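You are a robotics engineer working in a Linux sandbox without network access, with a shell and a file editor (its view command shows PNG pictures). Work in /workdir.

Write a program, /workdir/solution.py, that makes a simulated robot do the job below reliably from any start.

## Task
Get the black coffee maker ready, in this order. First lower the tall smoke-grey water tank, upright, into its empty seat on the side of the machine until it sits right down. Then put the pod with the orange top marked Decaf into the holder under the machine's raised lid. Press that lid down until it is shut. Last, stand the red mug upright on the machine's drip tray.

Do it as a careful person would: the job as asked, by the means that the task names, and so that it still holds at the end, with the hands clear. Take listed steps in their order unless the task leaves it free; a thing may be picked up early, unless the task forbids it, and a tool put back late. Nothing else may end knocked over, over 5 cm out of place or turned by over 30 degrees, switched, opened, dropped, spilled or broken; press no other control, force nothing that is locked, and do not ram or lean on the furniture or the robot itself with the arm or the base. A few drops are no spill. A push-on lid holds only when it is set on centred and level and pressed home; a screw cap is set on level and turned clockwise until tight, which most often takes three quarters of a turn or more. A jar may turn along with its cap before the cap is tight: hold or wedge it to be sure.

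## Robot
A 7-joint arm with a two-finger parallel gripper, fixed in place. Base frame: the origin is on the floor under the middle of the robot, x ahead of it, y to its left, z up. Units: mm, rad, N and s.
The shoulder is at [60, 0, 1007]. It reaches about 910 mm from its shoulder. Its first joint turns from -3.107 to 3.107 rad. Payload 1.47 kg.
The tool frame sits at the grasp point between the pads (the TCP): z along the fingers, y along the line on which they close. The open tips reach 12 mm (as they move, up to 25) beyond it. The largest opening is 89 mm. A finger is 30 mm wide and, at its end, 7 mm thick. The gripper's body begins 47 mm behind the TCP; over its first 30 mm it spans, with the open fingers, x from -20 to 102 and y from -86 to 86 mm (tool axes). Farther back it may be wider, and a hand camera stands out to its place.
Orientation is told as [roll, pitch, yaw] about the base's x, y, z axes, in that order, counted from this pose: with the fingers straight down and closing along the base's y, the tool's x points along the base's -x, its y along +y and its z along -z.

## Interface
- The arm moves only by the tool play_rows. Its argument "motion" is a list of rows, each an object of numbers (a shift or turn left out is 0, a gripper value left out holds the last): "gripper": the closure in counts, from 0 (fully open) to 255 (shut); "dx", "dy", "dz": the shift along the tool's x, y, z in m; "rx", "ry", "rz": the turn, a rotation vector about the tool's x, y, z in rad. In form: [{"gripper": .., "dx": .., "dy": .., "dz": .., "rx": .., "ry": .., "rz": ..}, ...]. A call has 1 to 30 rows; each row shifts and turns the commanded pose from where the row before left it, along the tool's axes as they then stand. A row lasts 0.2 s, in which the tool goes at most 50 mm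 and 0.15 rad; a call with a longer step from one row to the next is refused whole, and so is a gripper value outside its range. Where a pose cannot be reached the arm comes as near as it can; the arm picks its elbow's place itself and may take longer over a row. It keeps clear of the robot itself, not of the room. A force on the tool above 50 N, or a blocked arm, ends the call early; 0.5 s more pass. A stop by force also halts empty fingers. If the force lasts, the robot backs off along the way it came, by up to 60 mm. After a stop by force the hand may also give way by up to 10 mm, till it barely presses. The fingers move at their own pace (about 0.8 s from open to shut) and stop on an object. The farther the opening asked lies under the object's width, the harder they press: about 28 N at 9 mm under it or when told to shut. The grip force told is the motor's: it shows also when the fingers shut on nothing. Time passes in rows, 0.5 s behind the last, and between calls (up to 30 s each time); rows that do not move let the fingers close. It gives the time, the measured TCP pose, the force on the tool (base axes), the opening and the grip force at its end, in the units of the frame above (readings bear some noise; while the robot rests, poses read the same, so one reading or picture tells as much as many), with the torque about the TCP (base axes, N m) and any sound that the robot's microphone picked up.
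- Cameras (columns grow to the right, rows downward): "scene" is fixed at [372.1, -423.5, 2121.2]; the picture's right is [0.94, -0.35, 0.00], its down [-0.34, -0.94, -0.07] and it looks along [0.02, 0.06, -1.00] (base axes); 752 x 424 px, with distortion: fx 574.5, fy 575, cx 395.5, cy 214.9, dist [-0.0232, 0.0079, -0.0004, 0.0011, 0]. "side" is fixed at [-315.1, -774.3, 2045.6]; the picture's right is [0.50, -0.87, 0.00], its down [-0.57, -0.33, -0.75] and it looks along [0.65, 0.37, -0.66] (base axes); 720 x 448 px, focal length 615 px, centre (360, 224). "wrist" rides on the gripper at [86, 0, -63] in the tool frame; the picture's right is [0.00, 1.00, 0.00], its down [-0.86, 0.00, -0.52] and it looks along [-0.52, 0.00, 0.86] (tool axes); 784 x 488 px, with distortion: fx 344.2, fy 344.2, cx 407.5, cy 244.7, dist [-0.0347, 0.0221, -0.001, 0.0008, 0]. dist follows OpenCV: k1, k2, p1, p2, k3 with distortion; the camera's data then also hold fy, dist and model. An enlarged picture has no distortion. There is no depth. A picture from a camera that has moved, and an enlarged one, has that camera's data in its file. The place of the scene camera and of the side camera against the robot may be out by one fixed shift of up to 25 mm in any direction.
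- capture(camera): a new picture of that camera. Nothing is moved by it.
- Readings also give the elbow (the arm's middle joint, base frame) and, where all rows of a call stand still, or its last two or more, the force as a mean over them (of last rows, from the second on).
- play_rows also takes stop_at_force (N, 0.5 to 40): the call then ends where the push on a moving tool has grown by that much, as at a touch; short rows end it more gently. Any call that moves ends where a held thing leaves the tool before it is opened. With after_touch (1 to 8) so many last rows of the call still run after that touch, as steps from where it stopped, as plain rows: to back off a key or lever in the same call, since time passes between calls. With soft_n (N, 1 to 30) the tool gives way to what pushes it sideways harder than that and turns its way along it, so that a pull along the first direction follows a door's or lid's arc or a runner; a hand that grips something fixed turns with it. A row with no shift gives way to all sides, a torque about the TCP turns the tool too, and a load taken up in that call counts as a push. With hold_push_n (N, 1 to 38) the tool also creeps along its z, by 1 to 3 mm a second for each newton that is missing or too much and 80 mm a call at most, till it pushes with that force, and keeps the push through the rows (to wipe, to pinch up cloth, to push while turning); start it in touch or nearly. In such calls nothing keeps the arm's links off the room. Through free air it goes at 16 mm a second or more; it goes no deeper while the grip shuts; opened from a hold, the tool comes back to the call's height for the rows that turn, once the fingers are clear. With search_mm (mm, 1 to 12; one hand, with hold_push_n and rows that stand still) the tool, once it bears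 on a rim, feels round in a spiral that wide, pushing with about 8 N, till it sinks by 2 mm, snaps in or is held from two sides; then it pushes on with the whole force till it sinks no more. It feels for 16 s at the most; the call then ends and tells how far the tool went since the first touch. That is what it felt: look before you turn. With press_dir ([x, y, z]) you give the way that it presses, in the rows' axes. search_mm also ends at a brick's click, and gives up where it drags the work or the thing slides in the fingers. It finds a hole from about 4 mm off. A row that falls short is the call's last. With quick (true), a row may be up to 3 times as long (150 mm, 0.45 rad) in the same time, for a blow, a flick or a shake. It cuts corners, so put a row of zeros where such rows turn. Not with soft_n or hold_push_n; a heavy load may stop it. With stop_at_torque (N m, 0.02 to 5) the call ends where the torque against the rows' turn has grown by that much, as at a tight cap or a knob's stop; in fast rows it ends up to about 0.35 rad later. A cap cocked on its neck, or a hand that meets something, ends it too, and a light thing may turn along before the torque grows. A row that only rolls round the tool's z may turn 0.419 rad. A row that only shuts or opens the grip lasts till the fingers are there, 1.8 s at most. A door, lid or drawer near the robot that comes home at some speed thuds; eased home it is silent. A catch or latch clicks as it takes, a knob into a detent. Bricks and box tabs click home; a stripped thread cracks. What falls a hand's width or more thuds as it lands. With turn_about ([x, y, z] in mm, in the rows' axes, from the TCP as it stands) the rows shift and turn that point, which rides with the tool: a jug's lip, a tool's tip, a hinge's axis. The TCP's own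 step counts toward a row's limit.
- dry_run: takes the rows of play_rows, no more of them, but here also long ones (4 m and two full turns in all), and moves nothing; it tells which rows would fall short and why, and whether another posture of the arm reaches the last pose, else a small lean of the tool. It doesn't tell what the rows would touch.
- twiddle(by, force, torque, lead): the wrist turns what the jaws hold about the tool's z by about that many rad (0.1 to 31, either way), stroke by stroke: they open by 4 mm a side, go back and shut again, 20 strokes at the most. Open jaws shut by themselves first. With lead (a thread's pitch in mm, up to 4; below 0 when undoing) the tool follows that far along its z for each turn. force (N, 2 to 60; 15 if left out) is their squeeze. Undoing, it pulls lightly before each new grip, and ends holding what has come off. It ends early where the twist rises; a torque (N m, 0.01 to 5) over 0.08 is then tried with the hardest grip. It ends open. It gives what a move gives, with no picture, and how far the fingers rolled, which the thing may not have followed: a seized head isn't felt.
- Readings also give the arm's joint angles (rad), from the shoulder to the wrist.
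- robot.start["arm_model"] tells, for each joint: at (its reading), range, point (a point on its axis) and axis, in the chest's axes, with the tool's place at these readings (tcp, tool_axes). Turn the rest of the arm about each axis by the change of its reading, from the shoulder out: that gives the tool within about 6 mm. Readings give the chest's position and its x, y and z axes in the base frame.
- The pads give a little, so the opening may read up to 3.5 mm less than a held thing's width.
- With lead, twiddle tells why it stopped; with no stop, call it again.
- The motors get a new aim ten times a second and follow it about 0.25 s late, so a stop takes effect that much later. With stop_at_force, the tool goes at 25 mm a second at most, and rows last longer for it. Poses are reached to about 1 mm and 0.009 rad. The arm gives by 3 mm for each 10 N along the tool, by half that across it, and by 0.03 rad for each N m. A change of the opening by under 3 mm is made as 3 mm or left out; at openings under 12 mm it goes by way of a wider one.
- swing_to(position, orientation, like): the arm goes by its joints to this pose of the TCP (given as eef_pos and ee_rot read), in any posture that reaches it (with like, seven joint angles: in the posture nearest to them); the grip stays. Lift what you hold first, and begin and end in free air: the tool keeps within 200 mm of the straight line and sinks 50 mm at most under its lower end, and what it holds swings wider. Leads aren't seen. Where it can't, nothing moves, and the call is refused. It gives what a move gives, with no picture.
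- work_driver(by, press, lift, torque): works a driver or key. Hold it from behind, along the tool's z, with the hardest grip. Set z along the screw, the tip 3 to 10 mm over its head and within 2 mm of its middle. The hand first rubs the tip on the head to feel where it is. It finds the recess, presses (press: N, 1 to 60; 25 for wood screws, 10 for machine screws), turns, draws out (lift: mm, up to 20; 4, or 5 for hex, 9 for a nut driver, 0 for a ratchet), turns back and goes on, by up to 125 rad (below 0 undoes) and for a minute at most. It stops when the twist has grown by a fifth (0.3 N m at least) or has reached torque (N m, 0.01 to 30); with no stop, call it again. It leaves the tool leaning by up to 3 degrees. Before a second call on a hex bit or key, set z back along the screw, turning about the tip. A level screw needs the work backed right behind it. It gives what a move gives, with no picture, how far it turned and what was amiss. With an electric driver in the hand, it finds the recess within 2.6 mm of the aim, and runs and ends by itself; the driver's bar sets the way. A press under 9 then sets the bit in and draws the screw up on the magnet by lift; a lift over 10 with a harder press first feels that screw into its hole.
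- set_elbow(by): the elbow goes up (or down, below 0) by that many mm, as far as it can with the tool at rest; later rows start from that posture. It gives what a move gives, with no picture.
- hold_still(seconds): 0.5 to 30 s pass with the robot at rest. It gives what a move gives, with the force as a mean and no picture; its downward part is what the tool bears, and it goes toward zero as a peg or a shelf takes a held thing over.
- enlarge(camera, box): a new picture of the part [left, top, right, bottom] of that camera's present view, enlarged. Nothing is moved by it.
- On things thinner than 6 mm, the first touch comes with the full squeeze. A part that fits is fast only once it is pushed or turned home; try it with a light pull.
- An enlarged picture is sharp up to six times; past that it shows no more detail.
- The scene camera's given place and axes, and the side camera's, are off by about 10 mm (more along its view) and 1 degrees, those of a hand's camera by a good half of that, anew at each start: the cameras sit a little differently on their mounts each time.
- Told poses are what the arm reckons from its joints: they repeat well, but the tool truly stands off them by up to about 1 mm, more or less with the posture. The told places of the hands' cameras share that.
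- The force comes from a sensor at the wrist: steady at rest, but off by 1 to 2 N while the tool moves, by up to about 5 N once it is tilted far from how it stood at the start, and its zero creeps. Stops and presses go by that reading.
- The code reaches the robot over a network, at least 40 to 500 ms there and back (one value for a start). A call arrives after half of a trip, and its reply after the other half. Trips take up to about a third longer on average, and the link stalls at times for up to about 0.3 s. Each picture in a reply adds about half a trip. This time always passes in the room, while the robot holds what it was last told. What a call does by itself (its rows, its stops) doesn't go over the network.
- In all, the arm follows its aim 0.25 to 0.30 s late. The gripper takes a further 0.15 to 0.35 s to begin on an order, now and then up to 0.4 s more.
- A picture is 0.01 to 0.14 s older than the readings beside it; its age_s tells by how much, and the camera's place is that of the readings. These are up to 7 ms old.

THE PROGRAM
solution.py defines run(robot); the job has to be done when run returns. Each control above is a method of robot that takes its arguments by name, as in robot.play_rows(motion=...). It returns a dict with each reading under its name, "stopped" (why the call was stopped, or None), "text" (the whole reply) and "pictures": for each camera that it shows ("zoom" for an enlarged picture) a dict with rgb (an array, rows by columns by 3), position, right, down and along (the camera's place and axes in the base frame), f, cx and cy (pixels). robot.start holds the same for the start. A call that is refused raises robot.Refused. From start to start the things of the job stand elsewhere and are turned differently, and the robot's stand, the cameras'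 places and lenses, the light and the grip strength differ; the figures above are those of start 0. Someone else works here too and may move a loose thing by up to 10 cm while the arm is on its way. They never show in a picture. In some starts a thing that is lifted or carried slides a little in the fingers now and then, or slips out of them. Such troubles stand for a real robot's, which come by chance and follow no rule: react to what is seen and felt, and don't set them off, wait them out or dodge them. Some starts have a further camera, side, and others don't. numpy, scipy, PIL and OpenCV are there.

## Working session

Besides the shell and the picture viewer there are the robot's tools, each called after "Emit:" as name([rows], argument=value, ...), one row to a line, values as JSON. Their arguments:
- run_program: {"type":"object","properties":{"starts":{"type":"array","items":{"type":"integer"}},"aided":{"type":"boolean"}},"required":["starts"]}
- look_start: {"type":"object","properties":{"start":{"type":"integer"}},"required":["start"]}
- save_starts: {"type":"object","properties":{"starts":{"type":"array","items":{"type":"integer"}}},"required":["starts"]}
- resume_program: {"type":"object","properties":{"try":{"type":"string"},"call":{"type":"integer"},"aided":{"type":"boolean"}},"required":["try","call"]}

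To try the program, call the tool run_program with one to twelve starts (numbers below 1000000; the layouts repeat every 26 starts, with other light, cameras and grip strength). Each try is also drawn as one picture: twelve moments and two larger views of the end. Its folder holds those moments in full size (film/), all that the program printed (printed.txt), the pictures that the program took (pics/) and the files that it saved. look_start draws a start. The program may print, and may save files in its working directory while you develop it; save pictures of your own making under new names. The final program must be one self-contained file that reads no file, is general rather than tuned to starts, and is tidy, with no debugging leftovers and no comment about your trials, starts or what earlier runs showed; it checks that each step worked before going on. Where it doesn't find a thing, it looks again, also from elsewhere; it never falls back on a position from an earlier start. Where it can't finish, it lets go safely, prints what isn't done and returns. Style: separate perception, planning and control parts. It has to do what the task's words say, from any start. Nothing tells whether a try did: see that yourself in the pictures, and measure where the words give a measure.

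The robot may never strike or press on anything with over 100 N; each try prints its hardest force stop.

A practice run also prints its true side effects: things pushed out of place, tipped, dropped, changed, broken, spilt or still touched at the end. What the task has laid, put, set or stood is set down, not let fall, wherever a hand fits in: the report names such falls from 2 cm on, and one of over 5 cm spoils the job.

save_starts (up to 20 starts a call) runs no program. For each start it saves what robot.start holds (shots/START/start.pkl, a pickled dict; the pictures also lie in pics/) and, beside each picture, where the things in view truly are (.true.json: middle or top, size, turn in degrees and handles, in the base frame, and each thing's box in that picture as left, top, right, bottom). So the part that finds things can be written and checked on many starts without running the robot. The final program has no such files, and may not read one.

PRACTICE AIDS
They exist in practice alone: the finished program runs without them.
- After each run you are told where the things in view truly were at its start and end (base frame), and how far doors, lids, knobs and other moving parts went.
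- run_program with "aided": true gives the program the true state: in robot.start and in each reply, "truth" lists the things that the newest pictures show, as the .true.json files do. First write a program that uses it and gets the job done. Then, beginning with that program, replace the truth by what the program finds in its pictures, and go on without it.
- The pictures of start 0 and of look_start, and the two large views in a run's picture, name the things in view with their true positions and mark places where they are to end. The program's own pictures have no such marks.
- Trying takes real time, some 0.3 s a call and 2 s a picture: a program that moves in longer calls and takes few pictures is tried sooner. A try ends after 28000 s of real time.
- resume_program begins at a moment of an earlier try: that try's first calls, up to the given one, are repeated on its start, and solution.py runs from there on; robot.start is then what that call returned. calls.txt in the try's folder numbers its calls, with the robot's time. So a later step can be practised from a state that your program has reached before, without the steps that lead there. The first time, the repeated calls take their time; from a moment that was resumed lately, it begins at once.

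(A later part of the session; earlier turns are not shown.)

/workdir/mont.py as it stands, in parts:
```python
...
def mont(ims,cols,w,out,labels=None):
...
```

```bash
cd /workdir; cat src/d_plan.py src/e_control.py
```

```text
# ======================================================================================================
# Planning
# ======================================================================================================

class Arm:
    """The arm's kinematics in the machine's frame. All methods take many postures at once."""

    LIMIT_MARGIN = 0.12
    STRAIGHTEST_ELBOW = 0.55

    def __init__(self, start, base):
        model = start["arm_model"]
        chest = shift(*start["chest position"])
        chest[:3, :3] = np.transpose(start["chest axes"])
        chest = base @ chest
        self.zero = np.array(model["at"])
        self.limits = np.array(model["range"]) + (self.LIMIT_MARGIN, -self.LIMIT_MARGIN)
        self.limits[3, 0] = self.STRAIGHTEST_ELBOW
        self.points = apply(chest, model["point"])
        self.axes = unit(np.array(model["axis"]) @ chest[:3, :3].T)
        tool = shift(*model["tcp"])
        tool[:3, :3] = Rotation.from_matrix(np.transpose(model["tool_axes"])).as_matrix()
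        self.tool_at_zero = chest @ tool
        self.shoulder = self.points[0]
        self.facing = yaw_of(base)
        self.stand = [part.moved(base) for part in ROBOT_STAND]
        self.crosses = np.array([np.cross(np.eye(3), axis) for axis in self.axes])

    def chain(self, joints):
        """The tool's pose, and a point on each joint's axis with that axis."""
        count = len(joints)
        change = (joints - self.zero)[:, :, None, None]
        turns = np.eye(3) + np.sin(change) * self.crosses + (1 - np.cos(change)) * (self.crosses @ self.crosses)
        rotation, offset = np.tile(np.eye(3), (count, 1, 1)), np.zeros((count, 3))
        points, axes = np.empty((count, 7, 3)), np.empty((count, 7, 3))
        for i in range(7):
            points[:, i], axes[:, i] = rotation @ self.points[i] + offset, rotation @ self.axes[i]
            rotation = rotation @ turns[:, i]
            offset = points[:, i] - rotation @ self.points[i]
        tool = np.tile(np.eye(4), (count, 1, 1))
        tool[:, :3, :3], tool[:, :3, 3] = rotation, offset
        return tool @ self.tool_at_zero, points, axes

    def tool(self, joints):
        return self.chain(np.atleast_2d(joints))[0]

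    def step(self, joints, goals):
        """The least change of the joints that heads for the goals, and how far off these are (mm)."""
        tool, points, axes = self.chain(joints)
        lever = 300.0
        error = np.c_[(goals[:, :3, 3] - tool[:, :3, 3]) / lever,
                      Rotation.from_matrix(goals[:, :3, :3] @ tool[:, :3, :3].transpose(0, 2, 1)).as_rotvec()]
        columns = np.concatenate([np.cross(axes, tool[:, None, :3, 3] - points) / lever, axes], 2)
        normal = columns.transpose(0, 2, 1) @ columns + 3e-4 * np.eye(6)
        change = (columns @ np.linalg.solve(normal, error[:, :, None]))[:, :, 0]
        change /= np.maximum(1, np.abs(change).max(1, keepdims=True) / 0.4)
        return change, np.linalg.norm(error, axis=1) * lever

    def solve(self, seeds, goals, rounds=40):
        """Postures for the goals, grown from the seeds, and whether each reaches its goal."""
        joints = np.array(seeds, float)
        for _ in range(rounds):
            change, error = self.step(joints, goals)
            joints = np.clip(joints + change, *self.limits.T)
        return joints, error < 1.0

    def follow(self, joints, paths):
        """The postures that the arm passes when it is led along paths, and whether it keeps to each."""
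        postures, kept = [], np.ones(len(joints), bool)
        for goals in paths.transpose(1, 0, 2, 3):
            before = joints
            for _ in range(3):
                change, error = self.step(joints, goals)
                joints = joints + change
            kept &= (error < 1.5) & (np.abs(joints - before).max(1) < 0.35)
            postures.append(joints)
        postures = np.stack(postures, 1)
        return postures, kept & (self.slack(postures).min(1) > -0.03)

    def slack(self, joints):
        return np.minimum(joints - self.limits[:, 0], self.limits[:, 1] - joints).min(-1)

    def seeds(self, goal, count, rng):
        """Postures with a raised elbow to begin the search from."""
        bearing = np.radians(wrap(heading_of(apply(goal, (0, 0, -250)) - self.shoulder) - self.facing))
        seeds = rng.normal((0, 0.2, 0, 1.6, 0, 0.8, 0), (0, 0.5, 0.7, 0.3, 1.5, 0.5, 1.3), (count, 7))
        seeds[:, 0] = bearing - 0.8 * seeds[:, 2]
        return np.clip(seeds, *self.limits.T)

    def balls(self, joints):
        """The tool's pose, and the arm as balls: upper arm, elbow and forearm, wrist."""
        tool, points, axes = self.chain(joints)
        shoulder, elbow, wrist = points[:, 0], points[:, 3], points[:, 5]
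        tip, along = tool[:, :3, 3], tool[:, :3, 2]
        upper = [(shoulder + (elbow - shoulder) * share, 68) for share in (0.45, 0.75)]
        fore = [(elbow + axes[:, 3] * side, 60) for side in (-45, 45)]
        fore += [(wrist - axes[:, 4] * back, radius) for back, radius in [(270, 58), (210, 52), (155, 50)]]
        fore += [(wrist - axes[:, 4] * back + axes[:, 5] * side, 38) for back in (100, 50, 0) for side in (-28, 28)]
        flange = [((wrist + tip - along * 247) / 2, 42)]
        flange += [(tip - along * back, radius) for back, radius in [(170, 41), (200, 42), (230, 42), (257, 48)]]
        return tool, [np.stack([np.c_[at, np.full(len(at), radius)] for at, radius in part], 1)
                      for part in (upper, fore, flange)]

    def clearance(self, joints, solids):
        """The room between the arm, without its hand, and the solids or the robot itself."""
        tool, (upper, fore, flange) = self.balls(joints)
        outer = np.concatenate([fore, flange], 1)
        hand = placed(tool, np.array([(0, 0, -5, 45), (0, 45, -70, 42), (0, -45, -70, 42), (0, 0, -115, 58),
                                      (94, 0, -84, 24)], float))
        room = np.minimum(room_round(outer, solids + self.stand), room_round(upper, solids + self.stand[1:]))
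        room = np.minimum(room, room_round(hand, self.stand))
        for a, b in [(hand, np.concatenate([upper, fore[:, :9]], 1)), (flange, upper)]:
            between = np.linalg.norm(a[:, :, None, :3] - b[:, None, :, :3], axis=3) - a[:, :, None, 3] - b[:, None, :, 3]
            room = np.minimum(room, between.min((1, 2)))
        return room


def placed(poses, local):
    """Balls given in a moving frame, at each of its poses."""
    centres = local[:, :3] @ poses[:, :3, :3].transpose(0, 2, 1) + poses[:, None, :3, 3]
    return np.concatenate([centres, np.broadcast_to(local[:, 3:], centres.shape[:2] + (1,))], 2)


def room_round(clouds, solids, most=80.0):
    """For each cloud of balls, the least distance to any of the solids."""
    room = np.full(len(clouds), most)
    middles = clouds[:, :, :3].mean(1)
    sizes = (np.linalg.norm(clouds[:, :, :3] - middles[:, None], axis=2) + clouds[:, :, 3]).max(1)
    for solid in solids:
        near = solid.distance(middles) - sizes < room
        if near.any():
            room[near] = np.minimum(room[near], (solid.distance(clouds[near, :, :3]) - clouds[near, :, 3]).min(1))
    return room


def without(solids, *names):
    return [solid for solid in solids if solid.name not in names]


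@dataclass
class World:
    """What is known of the workplace: the poses of the loose things and the angle of the lid."""
    poses: dict = field(default_factory=dict)
    lid: float = 62.0

    def solids(self, but=None):
        loose = [part for thing in (TANK, POD, MUG) if thing is not but and thing.name in self.poses
                 for part in thing.at(self.poses[thing.name])]
        return KITCHEN + MACHINE + lid_solids(self.lid) + loose


@dataclass(frozen=True)
class Grasp:
    """A way to take a thing: the tool's pose and its way out in the thing's frame, and the openings."""
    kind: str
    tool: np.ndarray
    way_out: np.ndarray
    opening: float
    width: float
    cost: float = 0.0

    def approach(self, pose):
        """Waypoints from free air to the grip, for the thing at this pose."""
        return [pose @ shift(*offset) @ self.tool for offset in self.way_out[::-1]] + [pose @ self.tool]


@dataclass
class Transfer:
    """A thing is taken, led through the poses of a route and let go at the last one."""
    thing: Thing
    grasp: Grasp
    route: list
    cost: float = 0.0
    joints: np.ndarray = None

    def legs(self):
        carry = [pose @ self.grasp.tool for pose in interpolate(self.route)]
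        return (interpolate(self.grasp.approach(self.route[0])), np.array(carry),
                interpolate(self.grasp.approach(self.route[-1])[::-1]))


def shortfall(room, wanted):
    """The cost of having less room than wanted."""
    return np.maximum(0, 1 - room / wanted) ** 2 * 10


def backwards(heading, back, up):
    return np.array([-back * np.cos(np.radians(heading)), -back * np.sin(np.radians(heading)), up])


def tank_grasps():
    """Pinches of a long wall from above, over the tank's middle; in the seat that wall is the outer one."""
    for dip, roll in [(40, 0), (50, 180), (60, 180), (70, 180)]:
        tool = (shift(-TANK_HALF[0] + TANK_WALL / 2, 0, TANK_HEIGHT - 12) @ aim(90, dip, roll)
                @ shift(z=12 - tip_reach(TANK_WALL)))
        yield Grasp("wall", tool, np.array([backwards(90, 0, 40), backwards(90, 30, 75)]), 36, TANK_WALL,
                    abs(dip - 60) / 20)


def pod_grasps(steep=False):
    """Grips across the pod's top, the fingers so high that they stay over the holder."""
    width = 2 * POD_TOP
    for heading, dip in itertools.product(range(0, 360, 15), (30, 45, 65, 90) if steep else (12, 15, 18)):
        lowest = 11 * np.sin(np.radians(dip)) + PAD_HALF_WIDTH * np.cos(np.radians(dip))
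        height = max(POD_HEIGHT, 28 + lowest) if not steep else POD_HEIGHT - 4
        tool = shift(z=height) @ aim(heading, dip) @ shift(z=11 - tip_reach(width))
        way_out = np.array([backwards(heading, 10, 12), backwards(heading, 70, 45)])
        yield Grasp("top", tool, way_out, 68, width, abs(dip - 15) / 20)


def mug_grasps(rim=False):
    """Grips round the body and of the handle; pinches of the rim serve only to move the mug elsewhere."""
    for heading, dip, height in itertools.product((-55, -45, -30, -15, 0, 15, 30, 45, 55), (8, 14), (55, 68)):
        tool = shift(z=height) @ aim(heading, dip) @ shift(z=-5)
        way_out = np.array([backwards(heading, 58, 8), backwards(heading, 95, 25)])
        yield Grasp("body", tool, way_out, FULL_OPENING, 2 * MUG_RADIUS, abs(heading) / 100)
    for dip in (10, 20, 30):
        tool = shift(HANDLE_REACH - 12, 0, 64) @ aim(180, dip) @ shift(z=12 - tip_reach(2 * HANDLE_RADIUS))
        way_out = np.array([backwards(180, 35, 10), backwards(180, 75, 35)])
        yield Grasp("handle", tool, way_out, 50, 2 * HANDLE_RADIUS, 0.5)
    if rim:
        for spot, side, dip in itertools.product(range(45, 316, 15), (-90, 90), (35, 45, 60, 80)):
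            tool = (turn("z", spot) @ shift(MUG_RADIUS - MUG_WALL / 2, 0, MUG_HEIGHT - 4) @ aim(side, dip)
                    @ shift(z=12 - tip_reach(MUG_WALL)))
            way_out = np.array([backwards(spot + side, 0, 35), backwards(spot + side, 35, 70)])
            yield Grasp("rim", tool, way_out, 30, MUG_WALL, 1 + (80 - dip) / 30)


def raised(pose, z):
    return shift(z=z - pose[2, 3]) @ pose


class Planner:
    """Chooses grasps, routes and postures that keep the hand, its load and the arm clear."""

    LEAST_ROOM = 3.0
    SEEDS = 14

    def __init__(self, arm, world):
        self.arm, self.world = arm, world
        self.rng = np.random.default_rng(0)

    # Postures

    def postures_for(self, paths, solids, now, fixed=False):
        """For each path the best posture to begin it in and its cost; with fixed, that is the present one."""
        count = 1 if fixed else self.SEEDS
        longest = max(len(path) for path in paths)
        padded = np.array([np.r_[path, np.repeat(path[-1:], longest - len(path), 0)] for path in paths])
        owner = np.repeat(np.arange(len(paths)), count)
        seeds = np.concatenate([np.r_[[now], self.arm.seeds(path[0], count - 1, self.rng)] for path in paths])
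        begin, reached = self.arm.solve(seeds, padded[owner, 0])
        reached[reached] = self.arm.clearance(begin[reached], solids) > 8
        best = [(np.inf, None)] * len(paths)
        if reached.any():
            owner = owner[reached]
            postures, kept = self.arm.follow(begin[reached], padded[owner])
            for index, joints in zip(owner[kept], postures[kept]):
                cost = self.posture_cost(joints[:len(paths[index])], solids, now)
                if cost < best[index][0]:
                    best[index] = (cost, joints[0])
        return best

    def posture_cost(self, joints, solids, now):
        room = self.arm.clearance(joints, solids).min()
        if room < 8:
            return np.inf
        steps = np.abs(np.diff(joints, axis=0, prepend=joints[:1]))
        return (shortfall(room, 45) + 0.3 * shortfall(self.arm.slack(joints).min(), 0.35) + 6 * steps.max()
                + 0.1 * steps.sum() + 0.15 * np.linalg.norm(joints[0] - now))

    def free(self, joints, opening, margin):
        """Tells for each posture whether the arm and the empty hand have this much room."""
        solids = self.world.solids()
        hand = room_round(placed(self.arm.tool(joints), hand_balls(opening)), solids)
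        return np.minimum(hand, self.arm.clearance(joints, solids)) > margin

    def way(self, now, goal, opening):
        """Postures through which the empty arm can swing in straight lines, or None."""
        def clear(a, b):
            joints = np.linspace(a, b, int(np.abs(b - a).max() / 0.04) + 2)
            from_ends = np.minimum(np.abs(joints - now).max(1), np.abs(joints - goal).max(1))
            return self.free(joints, opening, np.minimum(35, 2 + 110 * from_ends))[1:].all()

        if clear(now, goal):
            return [goal]
        ahead, behind = [[now]], [[goal]]
        for spread in (0.2, 0.35, 0.5, 0.7, 0.9, 0.9):
            vias = now + self.rng.uniform(0, 1, (150, 1)) * (goal - now) + self.rng.normal(0, spread, (150, 7))
            vias = np.clip(vias, *(self.arm.limits + (0.15, -0.15)).T)
            vias = vias[self.free(vias, opening, 50) & (self.arm.tool(vias)[:, 2, 3] < 1650)]
            for via in sorted(vias, key=lambda v: np.linalg.norm(v - now) + np.linalg.norm(v - goal))[:40]:
                joined = []
                for tree in (ahead, behind):
                    nearest = min(tree, key=lambda branch: np.linalg.norm(branch[-1] - via))
                    for branch in [tree[0]] + [nearest] * (nearest is not tree[0]):
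                        if clear(branch[-1], via):
                            joined.append(branch + [via])
                            tree.append(joined[-1])
                            break
                if len(joined) == 2:
                    return joined[0][1:] + joined[1][-2::-1]
        return None

    # Transfers

    def hand_room(self, thing, grasp, pose):
        """The room for the open hand on its way to the thing at this pose."""
        path = interpolate(grasp.approach(pose), step=15)
        return room_round(placed(path, hand_balls(grasp.opening)), self.world.solids(but=thing)).min()

    def carry_room(self, transfer):
        """The room for the closed hand and for its load between lifting off and setting down."""
        solids = self.world.solids(but=transfer.thing)
        poses = interpolate(transfer.route[1:-1])
        hand = room_round(placed(poses @ transfer.grasp.tool, hand_balls(transfer.grasp.width)), solids)
        load = room_round(placed(poses, balls(transfer.thing.skin, 0)), without(solids, "counter"))
        return min(hand.min(), load.min() + 3)

    def within_reach(self, tool):
        return np.linalg.norm(apply(tool, (0, 0, -247)) - self.arm.shoulder) < 715

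    def usable(self, thing, grasps, pose):
        """The grasps for which there is room at this pose, each with its cost."""
        rated = [(grasp, self.hand_room(thing, grasp, pose)) for grasp in grasps
                 if self.within_reach(pose @ grasp.tool)]
        rated = [(grasp, shortfall(room, 15)) for grasp, room in rated if room > self.LEAST_ROOM]
        if not rated:
            return []
        paths = [(pose @ grasp.tool)[None] for grasp, _ in rated]
        middle = self.arm.limits.mean(1)
        postures = self.postures_for(paths, self.world.solids(but=thing), middle)
        return [(grasp, cost + 0.5 * extra) for (grasp, cost), (extra, joints) in zip(rated, postures)
                if joints is not None]

    def best(self, options, now, fixed=False, batch=24, batches=4):
        """The cheapest of these transfers that can be done, or None."""
        def roomy():
            for option in sorted(options, key=lambda option: option.cost):
                room = min(self.hand_room(option.thing, option.grasp, option.route[-1]), self.carry_room(option))
                if room > self.LEAST_ROOM:
                    yield replace(option, cost=option.cost + shortfall(room, 15))

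        candidates = roomy()
        for _ in range(batches):
            some = list(itertools.islice(candidates, batch))
            if not some:
                break
            paths = [np.concatenate(option.legs()) for option in some]
            postures = self.postures_for(paths, self.world.solids(but=some[0].thing), now, fixed)
            done = [replace(option, cost=option.cost + cost, joints=joints)
                    for option, (cost, joints) in zip(some, postures) if joints is not None]
            if done:
                return min(done, key=lambda option: option.cost)
        return None

    def tank_options(self):
        """Low over the counter into line with the seat, then up over the seat's lip and in from the front."""
        for flip in (0, 180):
            start = self.world.poses["tank"] @ turn("z", flip)
            lane = SEAT[0, 3] - 5
            for grasp, cost in self.usable(TANK, tank_grasps(), start):
                for lift, y in itertools.product((10, 52), (None, -120, -150)):
                    z = max(COUNTER_Z + lift, start[2, 3] + 8)
                    route = [start, raised(start, z)]
                    if y is not None:
                        route += [stand(lane, y, z, yaw_of(start)), stand(lane, y, z)]
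                    over = max(z, SEAT_LIP_Z + 9)
                    route += [stand(lane, -75, z), stand(lane, -30, over), stand(lane, SEAT[1, 3], over),
                              raised(SEAT, SEAT_LIP_Z + 9), SEAT]
                    extra = lift / 30 + (y is not None) + abs(yaw_of(start)) / 90
                    yield Transfer(TANK, grasp, route, grasp.cost + cost + extra)

    def pod_options(self):
        """To the front of the machine, up before the holder, and in under the lid."""
        start = self.world.poses["pod"]
        over = HOLDER_TOP_Z + 9
        for grasp, cost in self.usable(POD, pod_grasps(), start):
            taken = heading_of(grasp.tool[:, 2])
            for heading, lift in itertools.product((60, 75, 90), (25, 115)):
                yaw, z = heading - taken, start[2, 3] + lift
                front = backwards(heading, 115, 0)[:2]
                route = [start, raised(start, z), stand(*front, z, yaw), stand(*front, over, yaw),
                         stand(0, -4, over, yaw), stand(0, 0, HOLDER_FLOOR_Z, yaw)]
                extra = lift / 60 + abs(wrap(yaw - yaw_of(start))) / 90 + (90 - heading) / 30
                yield Transfer(POD, grasp, route, grasp.cost + cost + extra)

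    def mug_options(self, start=None):
        """Low to the front of the tray, up over its edge, and in under the head."""
        start = self.world.poses["mug"] if start is None else start
        over = TRAY_Z + 7
        for grasp, cost in self.usable(MUG, mug_grasps(), start):
            taken = heading_of(grasp.tool[:, 2])
            for heading, y in itertools.product((45, 60, 75, 90, 105), (-4, -12)):
                yaw, z = heading - taken, COUNTER_Z + 10
                goal = stand(0, y, TRAY_Z, yaw)
                if room_round(placed(goal[None], balls(MUG.skin, 0)), without(MACHINE, "tray"))[0] < 8:
                    continue
                for turn_first in (False, True):
                    via = [stand(start[0, 3], -135, z, yaw_of(start))] if turn_first else []
                    route = [start, raised(start, max(z, start[2, 3] + 7))] + via + [
                        stand(0, -140, z, yaw), stand(0, -125, over, yaw), raised(goal, over), goal]
                    extra = abs(wrap(yaw - yaw_of(start))) / 90 - y / 8 + turn_first / 2
                    yield Transfer(MUG, grasp, route, grasp.cost + cost + extra)


# ======================================================================================================
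# Control
# ======================================================================================================

FINGERS_DOWN = np.diag([-1.0, 1.0, -1.0])


class Control:
    """Moves the hand in the machine's frame and keeps the newest readings."""

    ROW_KEYS = ("dx", "dy", "dz", "rx", "ry", "rz")

    def __init__(self, robot):
        self.robot = robot
        self.base = np.eye(4)
        self.reading = robot.start

    @property
    def tool(self):
        pose = shift(*self.reading["eef_pos"])
        pose[:3, :3] = Rotation.from_euler("xyz", self.reading["ee_rot"]).as_matrix() @ FINGERS_DOWN
        return self.base @ pose

    @property
    def joints(self):
        return np.array(self.reading["joint angles"])

    @property
    def force(self):
        return self.base[:3, :3] @ self.reading["force"]

    @property
    def width(self):
        return self.reading["gripper_width"]

    @property
    def stopped(self):
        return self.reading["stopped"]

    def rows(self, poses):
        rows = []
        for a, b in zip(poses, poses[1:]):
            step = inverse(a) @ b
            values = np.r_[step[:3, 3] / 1000, Rotation.from_matrix(step[:3, :3]).as_rotvec()]
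            rows.append(dict(zip(self.ROW_KEYS, values.tolist())))
        return rows

    def play(self, poses, **options):
        """Leads the tool through poses, one a row. False if the robot stopped on the way."""
        rows = self.rows([self.tool, *poses])
        for first in range(0, len(rows), 30):
            self.reading = self.robot.play_rows(motion=rows[first:first + 30], **options)
            if self.stopped:
                return False
        return True

    def line(self, goal, speed=120.0, **options):
        """A straight move that starts and ends gently."""
        distance, degrees = gap(self.tool, goal)
        count = int(np.ceil(1.3 * max(distance / (0.2 * speed), degrees / min(6.0, 0.05 * speed), 0.5)))
        pace = np.minimum(np.minimum(np.arange(1, count + 1), np.arange(count, 0, -1)), 1 + count / 6)
        fine = interpolate([self.tool, goal], max(distance, 0.01) / 400, max(degrees, 0.01) / 400)
        return self.play(fine[np.round(np.cumsum(pace) / pace.sum() * (len(fine) - 1)).astype(int)], **options)

    def settle(self, goal):
        """Takes out what is left between the tool and its goal."""
        for _ in range(2):
            distance, degrees = gap(self.tool, goal)
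            if distance < 0.6 and degrees < 0.2:
                break
            self.line(goal, 60)

    def grip(self, opening):
        counts = float(np.clip(255 * (1 - opening / FULL_OPENING), 0, 255))
        self.reading = self.robot.play_rows(motion=[{"gripper": round(counts)}])
        return self.width

    def rest(self):
        """The force on the resting tool."""
        self.reading = self.robot.hold_still(seconds=0.5)
        return self.force

    def swing(self, joints, tool):
        """Goes by the joints to a posture in which the tool has this pose. False if it didn't get there."""
        pose = inverse(self.base) @ tool
        try:
            self.reading = self.robot.swing_to(
                position=pose[:3, 3].tolist(), like=joints.tolist(),
                orientation=Rotation.from_matrix(pose[:3, :3] @ FINGERS_DOWN).as_euler("xyz").tolist())
        except self.robot.Refused:
            return False
        return not self.stopped and np.abs(self.joints - joints).max() < 0.35
```

```bash
cd /workdir; cat dbg.py e1.py t4.py build.py tr.py cam.py mont.py
```

```text
import pickle as _pk
np.set_printoptions(precision=1,suppress=True,linewidth=200)
def info(c,tag=''):
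    r=c.reading;T=c.tool
    print(f"{tag} t{r['t']} p{T[:3,3]} h{heading_of(T[:,2]):.1f} d{-np.degrees(np.arcsin(T[2,2])):.1f} f{c.force} tq{(c.base[:3,:3]@r['wrist_torque']*1000).round()} w{c.width} g{r['grasp_force']}",c.stopped or '',{k:v for k,v in r.items() if k not in KNOWN} or '')
KNOWN={'stopped','text','t','eef_pos','ee_rot','force','wrist_torque','gripper_width','grasp_force','joint angles','elbow','chest position','chest axes','truth','pictures','arm_model'}
SNAPS=[]
def snap(c,cam='wrist',tag='',box=None):
    r=c.robot.capture(camera=cam) if box is None else c.robot.enlarge(camera=cam,box=box)
    p=list(r['pictures'].values())[0];m=inverse(c.base)
    SNAPS.append(dict(p,cam=cam,tag=tag,tp=c.tool[:3,3],tR=c.tool[:3,:3],o=m[:3,3],a=np.radians(yaw_of(m)),w=c.width,truth=r.get('truth')));_pk.dump(SNAPS,open('pics.pkl','wb'))
    return r
def true_poses(c,r=None):
    out={}
    for r in [r or c.robot.capture(camera='scene')]:
        for t in r['truth']:
            n={'water tank':'tank','coffee pod':'pod','mug':'mug'}.get(t['name'])
            if n and (n!='pod' or abs(t['centre'][2]-940)>1 or True) and n not in out:
                P=c.base@stand(*t['centre'],t['yaw'])@shift(-18*(n=='mug'),0,-dict(tank=125,pod=21.5,mug=48)[n]);out[n]=P;out[n+'_tilt']=t['tilt']
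            if t['name']=='pod lid': out['lid']=t['now']
    return out
def show(c,n):
    T=true_poses(c)
    if n=='lid': print('   true lid',T.get('lid'))
    elif n in T: print('   true',n,T[n][:3,3],round(yaw_of(T[n]),1),'tilt',T[n+'_tilt'])
def true_base(robot):
    t=[t for t in robot.start['truth'] if t['name'] in('drip tray','pod holder')][0]
    return inverse(stand(*t['top'][:2],0,t['yaw']))
def goto(c,pl,q,opening):
    for attempt in range(3):
        w=pl.way(c.joints,q,opening);ok=True
        for b in w:
            a=c.joints;n=int(np.abs(b-a).max()/.8)+1
            for x in np.linspace(a,b,n+1)[1:]:
                ok=c.swing(x,pl.arm.tool(x)[0])
                if not ok: print('swing off',x.round(2).tolist(),c.joints.round(2).tolist(),c.stopped);break
            if not ok: break
        if ok: return
def do(c,pl,opts,name):
    b=pl.best(list(opts),c.joints);g=b.grasp;print(name,g.kind,b.cost,b.joints.round(2).tolist())
    c.grip(g.opening);goto(c,pl,b.joints,g.opening);snap(c,tag=name+' pre');show(c,name)
    for p in g.approach(b.route[0])[1:]: c.line(p,80,stop_at_force=10)
    c.settle(p);c.rest();info(c,'at');snap(c,tag=name+' at');c.grip(0);c.rest();info(c,'gripped');show(c,name)
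    for i,p in enumerate(b.route[1:-1]):
        c.line(p@g.tool,100);info(c,'carry')
        if i==0: c.rest();info(c,'lifted');show(c,name);snap(c,tag=name+' lifted')
    c.settle(p@g.tool);c.rest();info(c,'hover');show(c,name);snap(c,tag=name+' hover');snap(c,'side',tag=name+' hover')
    c.line(shift(z=-4)@b.route[-1]@g.tool,15,stop_at_force=3);info(c,'down');c.rest();info(c,'rest');show(c,name)
    c.grip(g.opening if name!='tank' else 26);info(c,'open')
    for p in g.approach(b.route[-1])[-2::-1]: c.line(p,80)
    info(c,'away');show(c,name);snap(c,tag=name+' after')
def run(robot):
    c=Control(robot);c.base=true_base(robot);w=World();T=true_poses(c,robot.start);w.poses={k:T[k] for k in('tank','pod','mug')}
    pl=Planner(Arm(robot.start,c.base),w)
    do(c,pl,pl.tank_options(),'tank');w.poses['tank']=SEAT
    T=true_poses(c);w.poses.update({k:T[k] for k in('pod','mug')})
    do(c,pl,pl.pod_options(),'pod');del w.poses['pod']
    c.grip(0);R=aim(70,35);fb=hand_balls(0)
    tipc=np.array([-16,0,25.])
    def at(ang,n0=0):
        for n in np.arange(0,70,.5):
            P=shift(*apply(lid_pose(ang),(-15,-100,n)))@R@shift(*-tipc)
            if room_round(placed(P[None],balls(grid(np.linspace(-16,16,3),(-7,0,7),np.linspace(-15,25,11)),0)),lid_solids(ang))[0]>0 and n>=13: break
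        return shift(*apply(lid_pose(ang),(-15,-100,n+n0)))@R@shift(*-tipc)
    path=[shift(0,-70,25)@at(62,12),shift(0,0,12)@at(62,12),at(62,5)]+[at(a) for a in range(60,-1,-5)]
    cost,q=pl.postures_for([interpolate(path)],w.solids(),c.joints)[0];print(cost,q)
    goto(c,pl,q,0);snap(c,tag='lid pre')
    for p in path[1:]: c.line(p,60,stop_at_force=35);info(c,'lid');show(c,'lid')
    for i in range(5): c.line(shift(z=-3)@c.tool,15,stop_at_force=25);info(c,'press');show(c,'lid')
    c.line(shift(0,-40,40)@c.tool);show(c,'lid');snap(c,tag='lid after');w.lid=0
    T=true_poses(c);w.poses.update({k:T[k] for k in('mug',)})
    do(c,pl,pl.mug_options(),'mug')
import build,time,sys
build.build(out='sol_dev.py')
from sol_dev import *
from tr import *
np.set_printoptions(precision=2,suppress=True)
def setup(s):
    st=start(s);T=truth(s);o,a=mframe(s);base=inverse(stand(*o,0,np.degrees(a)))
    w=World()
    P=lambda n:base@stand(*T[n]['centre'][:2],915,T[n]['yaw'])
    w.poses=dict(tank=P('water tank'),pod=P('coffee pod'),mug=P('mug')@shift(-MUGOFF))
    return st,Planner(Arm(st,base),w)
MUGOFF=18
if __name__=='__main__':
  from mont import *;from cam import *
  C,_,_=pickle.load(open('ba8.pkl','rb'));c=C[35]
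  print(c.hit([[1735%660*784/660,(903-820)*784/660]],2,1011),'mug true centre (277,-128)')
  for s in eval(sys.argv[1]):
    st,pl=setup(s);q=np.array(st['joint angles']);out=[]
    for n,f in [('tank',pl.tank_options),('pod',pl.pod_options),('mug',pl.mug_options)]:
        t=time.time();o=list(f());b=pl.best(o,q)
        if b is None: out.append(f'{n} NONE ({len(o)}) {time.time()-t:.1f}s')
        else:
            w=pl.way(q,b.joints,b.grasp.opening);g=b.route[0]@b.grasp.tool
            out.append(f'{n} {b.grasp.kind} c{b.cost:.1f} h{heading_of(g[:,2]):.0f} d{-np.degrees(np.arcsin(g[2,2])):.0f} way{w and len(w)} {time.time()-t:.1f}s');q=b.joints
        if n=='tank': pl.world.poses['tank']=SEAT
        if n=='pod': del pl.world.poses['pod'];pl.world.lid=0
    print(s,' | '.join(out))
import sys
parts=['a_head','b_shapes','c_percept','d_plan','e_control','f_job']
import os
def build(extra=(),skip=(),out='solution.py'):
    s=''.join(open(f'/workdir/src/{p}.py').read() for p in parts if p not in skip and os.path.exists(f'/workdir/src/{p}.py'))
    for e in extra: s+='\n\n'+open(e).read()
    if out: open('/workdir/'+out,'w').write(s)
    return s
if __name__=='__main__': build(sys.argv[1:])
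import json,glob,pickle,os,sys
import numpy as np
def truth(s):
    T={}
    for f in glob.glob(f'/workdir/shots/{s}/pics/*.true.json'):
        for t in json.load(open(f))['things']: T[t['name']]=t
    return T
def mframe(s):
    T=truth(s)
    t=T.get('drip tray') or T.get('pod holder')
    return np.array(t['top'][:2]),np.radians(t['yaw'])
def start(s): return pickle.load(open(f'/workdir/shots/{s}/start.pkl','rb'))
if __name__=='__main__':
  for s in range(26):
    T=truth(s); o,a=mframe(s); R=np.array([[np.cos(a),np.sin(a)],[-np.sin(a),np.cos(a)]])
    f=lambda p:np.round(R@(np.array(p[:2])-o)).astype(int).tolist()
    st=start(s); w=lambda d:int((d-np.degrees(a)+180)%360-180)
    print(s,'shoulder',f([60,0]),'robot yaw',w(0),'tank',f(T['water tank']['centre']),w(T['water tank']['yaw']),'pod',f(T['coffee pod']['centre']),'mug',f(T['mug']['centre']),w(T['mug']['yaw']),T['mug']['size'],'tcp',f(st['eef_pos']),'cam',f(st['pictures']['scene']['position']),int(st['pictures']['scene']['position'][2]))
import numpy as np, cv2
from scipy.spatial.transform import Rotation as Rot
class Cam:
    """picture in the machine frame"""
    def __init__(s,p,o=(0,0),a=0.):
        Rm=Rot.from_euler('z',-a).as_matrix()
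        R=np.array([p['right'],p['down'],p['along']],float); U,_,V=np.linalg.svd(R); R=U@V
        s.R=R@Rm.T; s.c=Rm@(np.array(p['position'],float)-[o[0],o[1],0])
        s.K=np.array([[p['f'],0,p['cx']-.5],[0,p.get('fy',p['f']),p['cy']-.5],[0,0,1]])
        s.d=np.array(p.get('dist',[0]*5),float); s.rgb=p['rgb']
    def proj(s,X):
        Y=(np.atleast_2d(np.array(X,float))-s.c)@s.R.T; z=Y[:,2]; x=Y[:,0]/z;y=Y[:,1]/z
        r2=np.minimum(x*x+y*y,3);k1,k2,p1,p2,k3=s.d;g=1+k1*r2+k2*r2*r2
        xd=x*g+2*p1*x*y+p2*(r2+2*x*x);yd=y*g+p1*(r2+2*y*y)+2*p2*x*y
        return np.c_[s.K[0,0]*xd+s.K[0,2],s.K[1,1]*yd+s.K[1,2]],z
    def norm(s,uv): return cv2.undistortPoints(np.array(uv,float).reshape(-1,1,2),s.K,s.d).reshape(-1,2)
    def rays(s,uv):
        n=s.norm(uv); d=np.c_[n,np.ones(len(n))]@s.R; return d/np.linalg.norm(d,axis=1)[:,None]
    def hit(s,uv,axis,val):
        d=s.rays(uv); return s.c+d*((val-s.c[axis])/d[:,axis])[:,None]
def tri(obs):
    A=np.zeros((3,3));b=np.zeros(3)
    for c,uv in obs:
        d=c.rays([uv])[0];M=np.eye(3)-np.outer(d,d);A+=M;b+=M@c.c
    return np.linalg.solve(A,b)
import pickle,sys,cv2,numpy as np
def mont(ims,cols,w,out,labels=None):
    t=[]
    for i,im in enumerate(ims):
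        h=int(im.shape[0]*w/im.shape[1]); x=cv2.resize(im,(w,h),interpolation=cv2.INTER_AREA if w<im.shape[1] else cv2.INTER_CUBIC)
        if labels: cv2.putText(x,str(labels[i]),(3,16),0,0.55,(255,255,0),2)
        t.append(x)
    H=max(x.shape[0] for x in t); rows=(len(t)+cols-1)//cols
    M=np.zeros((rows*H,cols*w,3),np.uint8)
    for i,x in enumerate(t): M[(i//cols)*H:(i//cols)*H+x.shape[0],(i%cols)*w:(i%cols+1)*w]=x
    cv2.imwrite(out,M[:,:,::-1])
if __name__=='__main__':
    cam=sys.argv[1]; ss=eval(sys.argv[2]); 
    mont([pickle.load(open(f'shots/{s}/start.pkl','rb'))['pictures'][cam]['rgb'] for s in ss],int(sys.argv[3]),int(sys.argv[4]),'v/m.png',list(ss))
```

View /workdir/runs/009_start1/film.png

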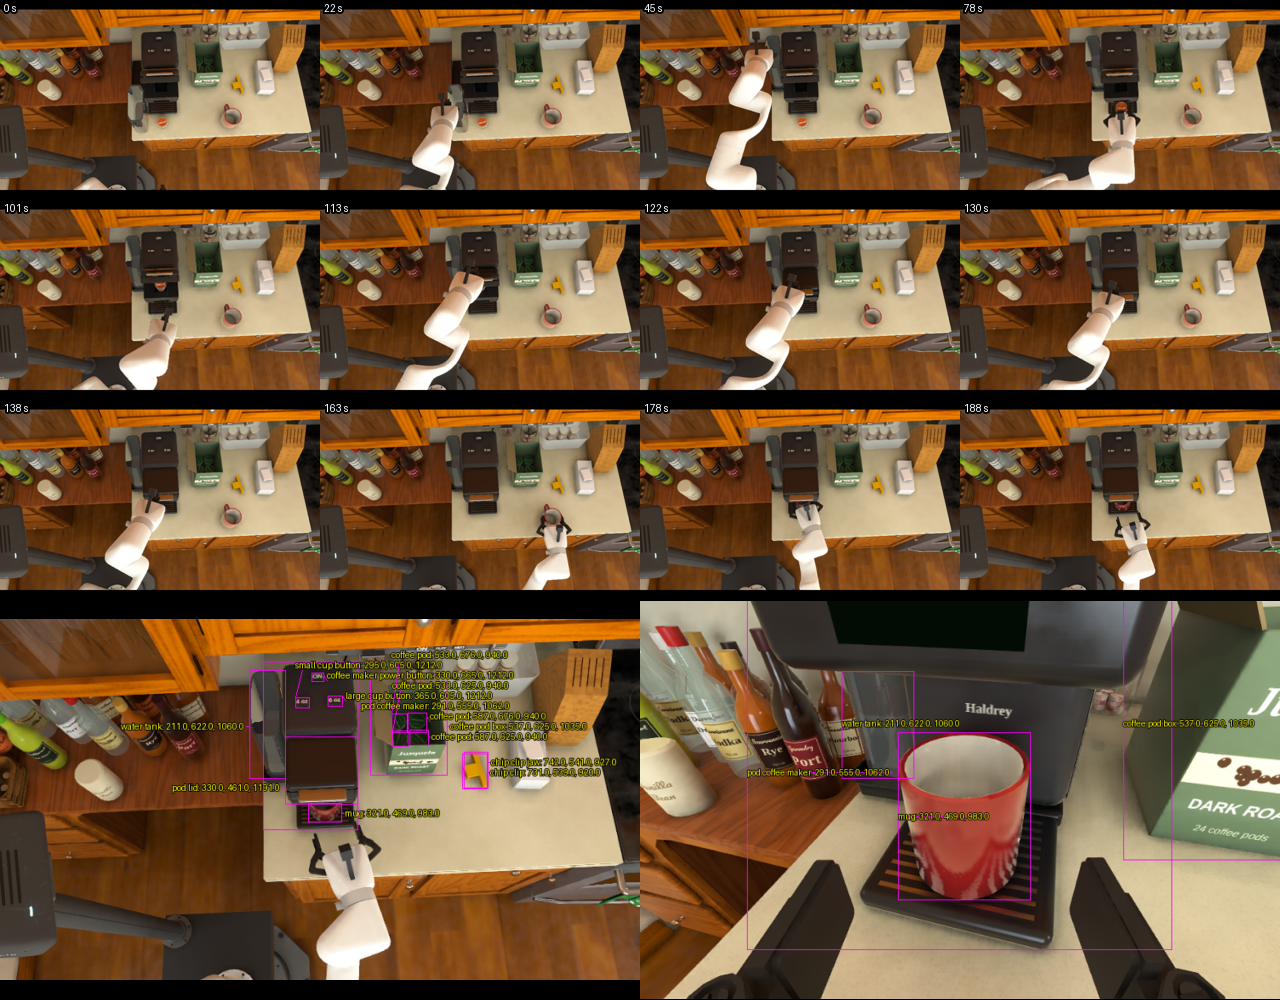

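```bash
cd /workdir; python3 -c "
import pickle
from mont import *
S=pickle.load(open('runs/009_start1/pics.pkl','rb'))
print([(i,s['cam'],s['tag']) for i,s in enumerate(S)])
W=[s for s in S if s['cam']=='wrist']
mont([s['rgb'] for s in W[:9]],3,660,'v/a.png',[s['tag'] for s in W[:9]])
mont([s['rgb'] for s in W[9:]],3,660,'v/b.png',[s['tag'] for s in W[9:]])
import json
print(json.dumps(S[-1]['truth'],indent=0)[:3000])
"; cat runs/009_start1/calls.txt | sed -n 95,125p | cut -c1-200
```

```text
[(0, 'wrist', 'tank pre'), (1, 'wrist', 'tank at'), (2, 'wrist', 'tank lifted'), (3, 'wrist', 'tank hover'), (4, 'side', 'tank hover'), (5, 'wrist', 'tank after'), (6, 'wrist', 'pod pre'), (7, 'wrist', 'pod at'), (8, 'wrist', 'pod lifted'), (9, 'wrist', 'pod hover'), (10, 'side', 'pod hover'), (11, 'wrist', 'pod after'), (12, 'wrist', 'lid pre'), (13, 'wrist', 'lid after'), (14, 'wrist', 'mug pre'), (15, 'wrist', 'mug at'), (16, 'wrist', 'mug lifted'), (17, 'wrist', 'mug hover'), (18, 'side', 'mug hover'), (19, 'wrist', 'mug after')]
[
{
"name": "water tank",
"centre": [
211.0,
622.0,
1060.0
],
"size": [
68.0,
163.0,
250.0
],
"yaw": 0.0,
"tilt": 0,
"foot_top_z": [
935.0,
1185.0
]
},
{
"name": "pod lid",
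"centre": [
330.0,
461.0,
1191.0
],
"handles": [
[
330.0,
393.0,
1195.0
]
],
"moves": "turns",
"axis": [
-1.0,
0.0,
0.0
],
"pivot": [
325.0,
516.0,
1193.0
],
"now": 2.5,
"shut_open": [
0.0,
75.0
]
},
{
"name": "mug",
"centre": [
321.0,
469.0,
983.0
],
"size": [
118.0,
82.0,
96.0
],
"yaw": 120.0,
"tilt": 0,
"foot_top_z": [
935.0,
1031.0
]
},
{
"name": "pod coffee maker",
"centre": [
291.0,
555.0,
1062.0
],
"size": [
239.0,
310.0,
295.0
],
"yaw": 0.0,
"tilt": 0,
"foot_top_z": [
915.0,
1210.0
]
},
{
"name": "large cup button",
"centre": [
365.0,
605.0,
1212.0
],
"handles": [
[
365.0,
605.0,
1214.0
]
],
"moves": "slides",
"axis": [
0.0,
0.0,
-1.0
],
"now": -0.0,
"shut_open": [
0.0,
2.0
]
},
{
"name": "small cup button",
"centre": [
295.0,
605.0,
1212.0
],
"handles": [
[
295.0,
605.0,
1214.0
]
],
"moves": "slides",
"axis": [
0.0,
0.0,
-1.0
],
"now": -0.0,
"shut_open": [
0.0,
2.0
]
},
{
"name": "coffee drawer",
"centre": [
408.0,
547.0,
779.0
],
"handles": [
[
408.0,
281.0,
796.0
]
],
"moves": "slides",
"axis": [
0.0,
-1.0,
0.0
],
"now": 0.0,
"shut_open": [
0.0,
444.0
]
},
{
"name": "coffee pod",
"centre": [
533.0,
625.0,
940.0
],
"size": [
47.0,
45.0,
43.0
],
"yaw": -110.0,
"tilt": 0,
"foot_top_z": [
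919.0,
962.0
]
},
{
"name": "coffee pod box",
"centre": [
537.0,
625.0,
1035.0
],
"size": [
165.0,
171.0,
240.0
],
"yaw": 90.0,
"tilt": 0,
"foot_top_z": [
915.0,
1155.0
]
},
{
"name": "coffee maker power button",
"centre": [
330.0,
665.0,
1212.0
],
"handles": [
[
330.0,
665.0,
1214.0
]
],
"moves": "slides",
"axis": [
0.0,
0.0,
-1.0
],
"now": -0.0,
"shut_open": [
0.0,
2.0
]
},
{
"name": "coffee pod",
"centre": [
587.0,
625.0,
940.0
],
"size": [
47.0,
45.0,
43.0
],
"yaw": 130.0,
"tilt": 0,
"foot_top_z": [
919.0,
962.0
]
},
{
"name": "coffee pod",
"centre": [
533.0,
676.0,
940.0
],
"size": [
47.0,
45.0,
43.0
],
"yaw": -70.0,
"tilt": 0,
"foot_top_z": [
919.0,
962.0
]
},
{
"name": "coffee pod",
"centre": [
587.0,
676.0,
940.0
],
"size": [
47.0,
45.0,
43.0
],
"yaw": 170.0,
"tilt": 0,
"foot_top_z": [
919.0,
962.0
]
},
{
"name": "chip clip",
"centre": [
731.0,
539.0,
920.0
],
"size": [
100.0,
48.0,
11.0
],
"yaw": 100.0,
"tilt": 0,
"foot_top_z": [
915.0,
926.0
]
},
{
"name": "chip clip jaw",
"centre": [
742.0,
541.0,
927.0
],
"handles": [
[
713.0,
536.0,
933.0
]
],
"moves": "turns",
"axis": [
0.17,
-0.98,
0.0
],
"pivot": [
734.0,
540.0,
927.0
],
"now": -0.0,
"shut_open": [
0.0,
24.0
]
}
]
95 117.2 s capture
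96 118.4 s play_rows
97 118.6 s capture
98 119.9 s play_rows
99 120.1 s capture
100 121.3 s play_rows
101 121.6 s capture
102 122.8 s play_rows
103 123.0 s capture
104 124.3 s play_rows
105 124.6 s capture
106 125.8 s play_rows
107 126.0 s capture
108 127.2 s play_rows
109 127.4 s capture
110 128.7 s play_rows
111 128.9 s capture
112 130.2 s play_rows
113 130.4 s capture
114 131.7 s play_rows
115 132.0 s capture
116 133.3 s play_rows
117 133.5 s capture
118 134.8 s play_rows
119 135.0 s capture
120 136.7 s play_rows
121 136.9 s capture
122 137.2 s capture
123 137.6 s capture
124 141.2 s play_rows
125 143.6 s swing_to
```

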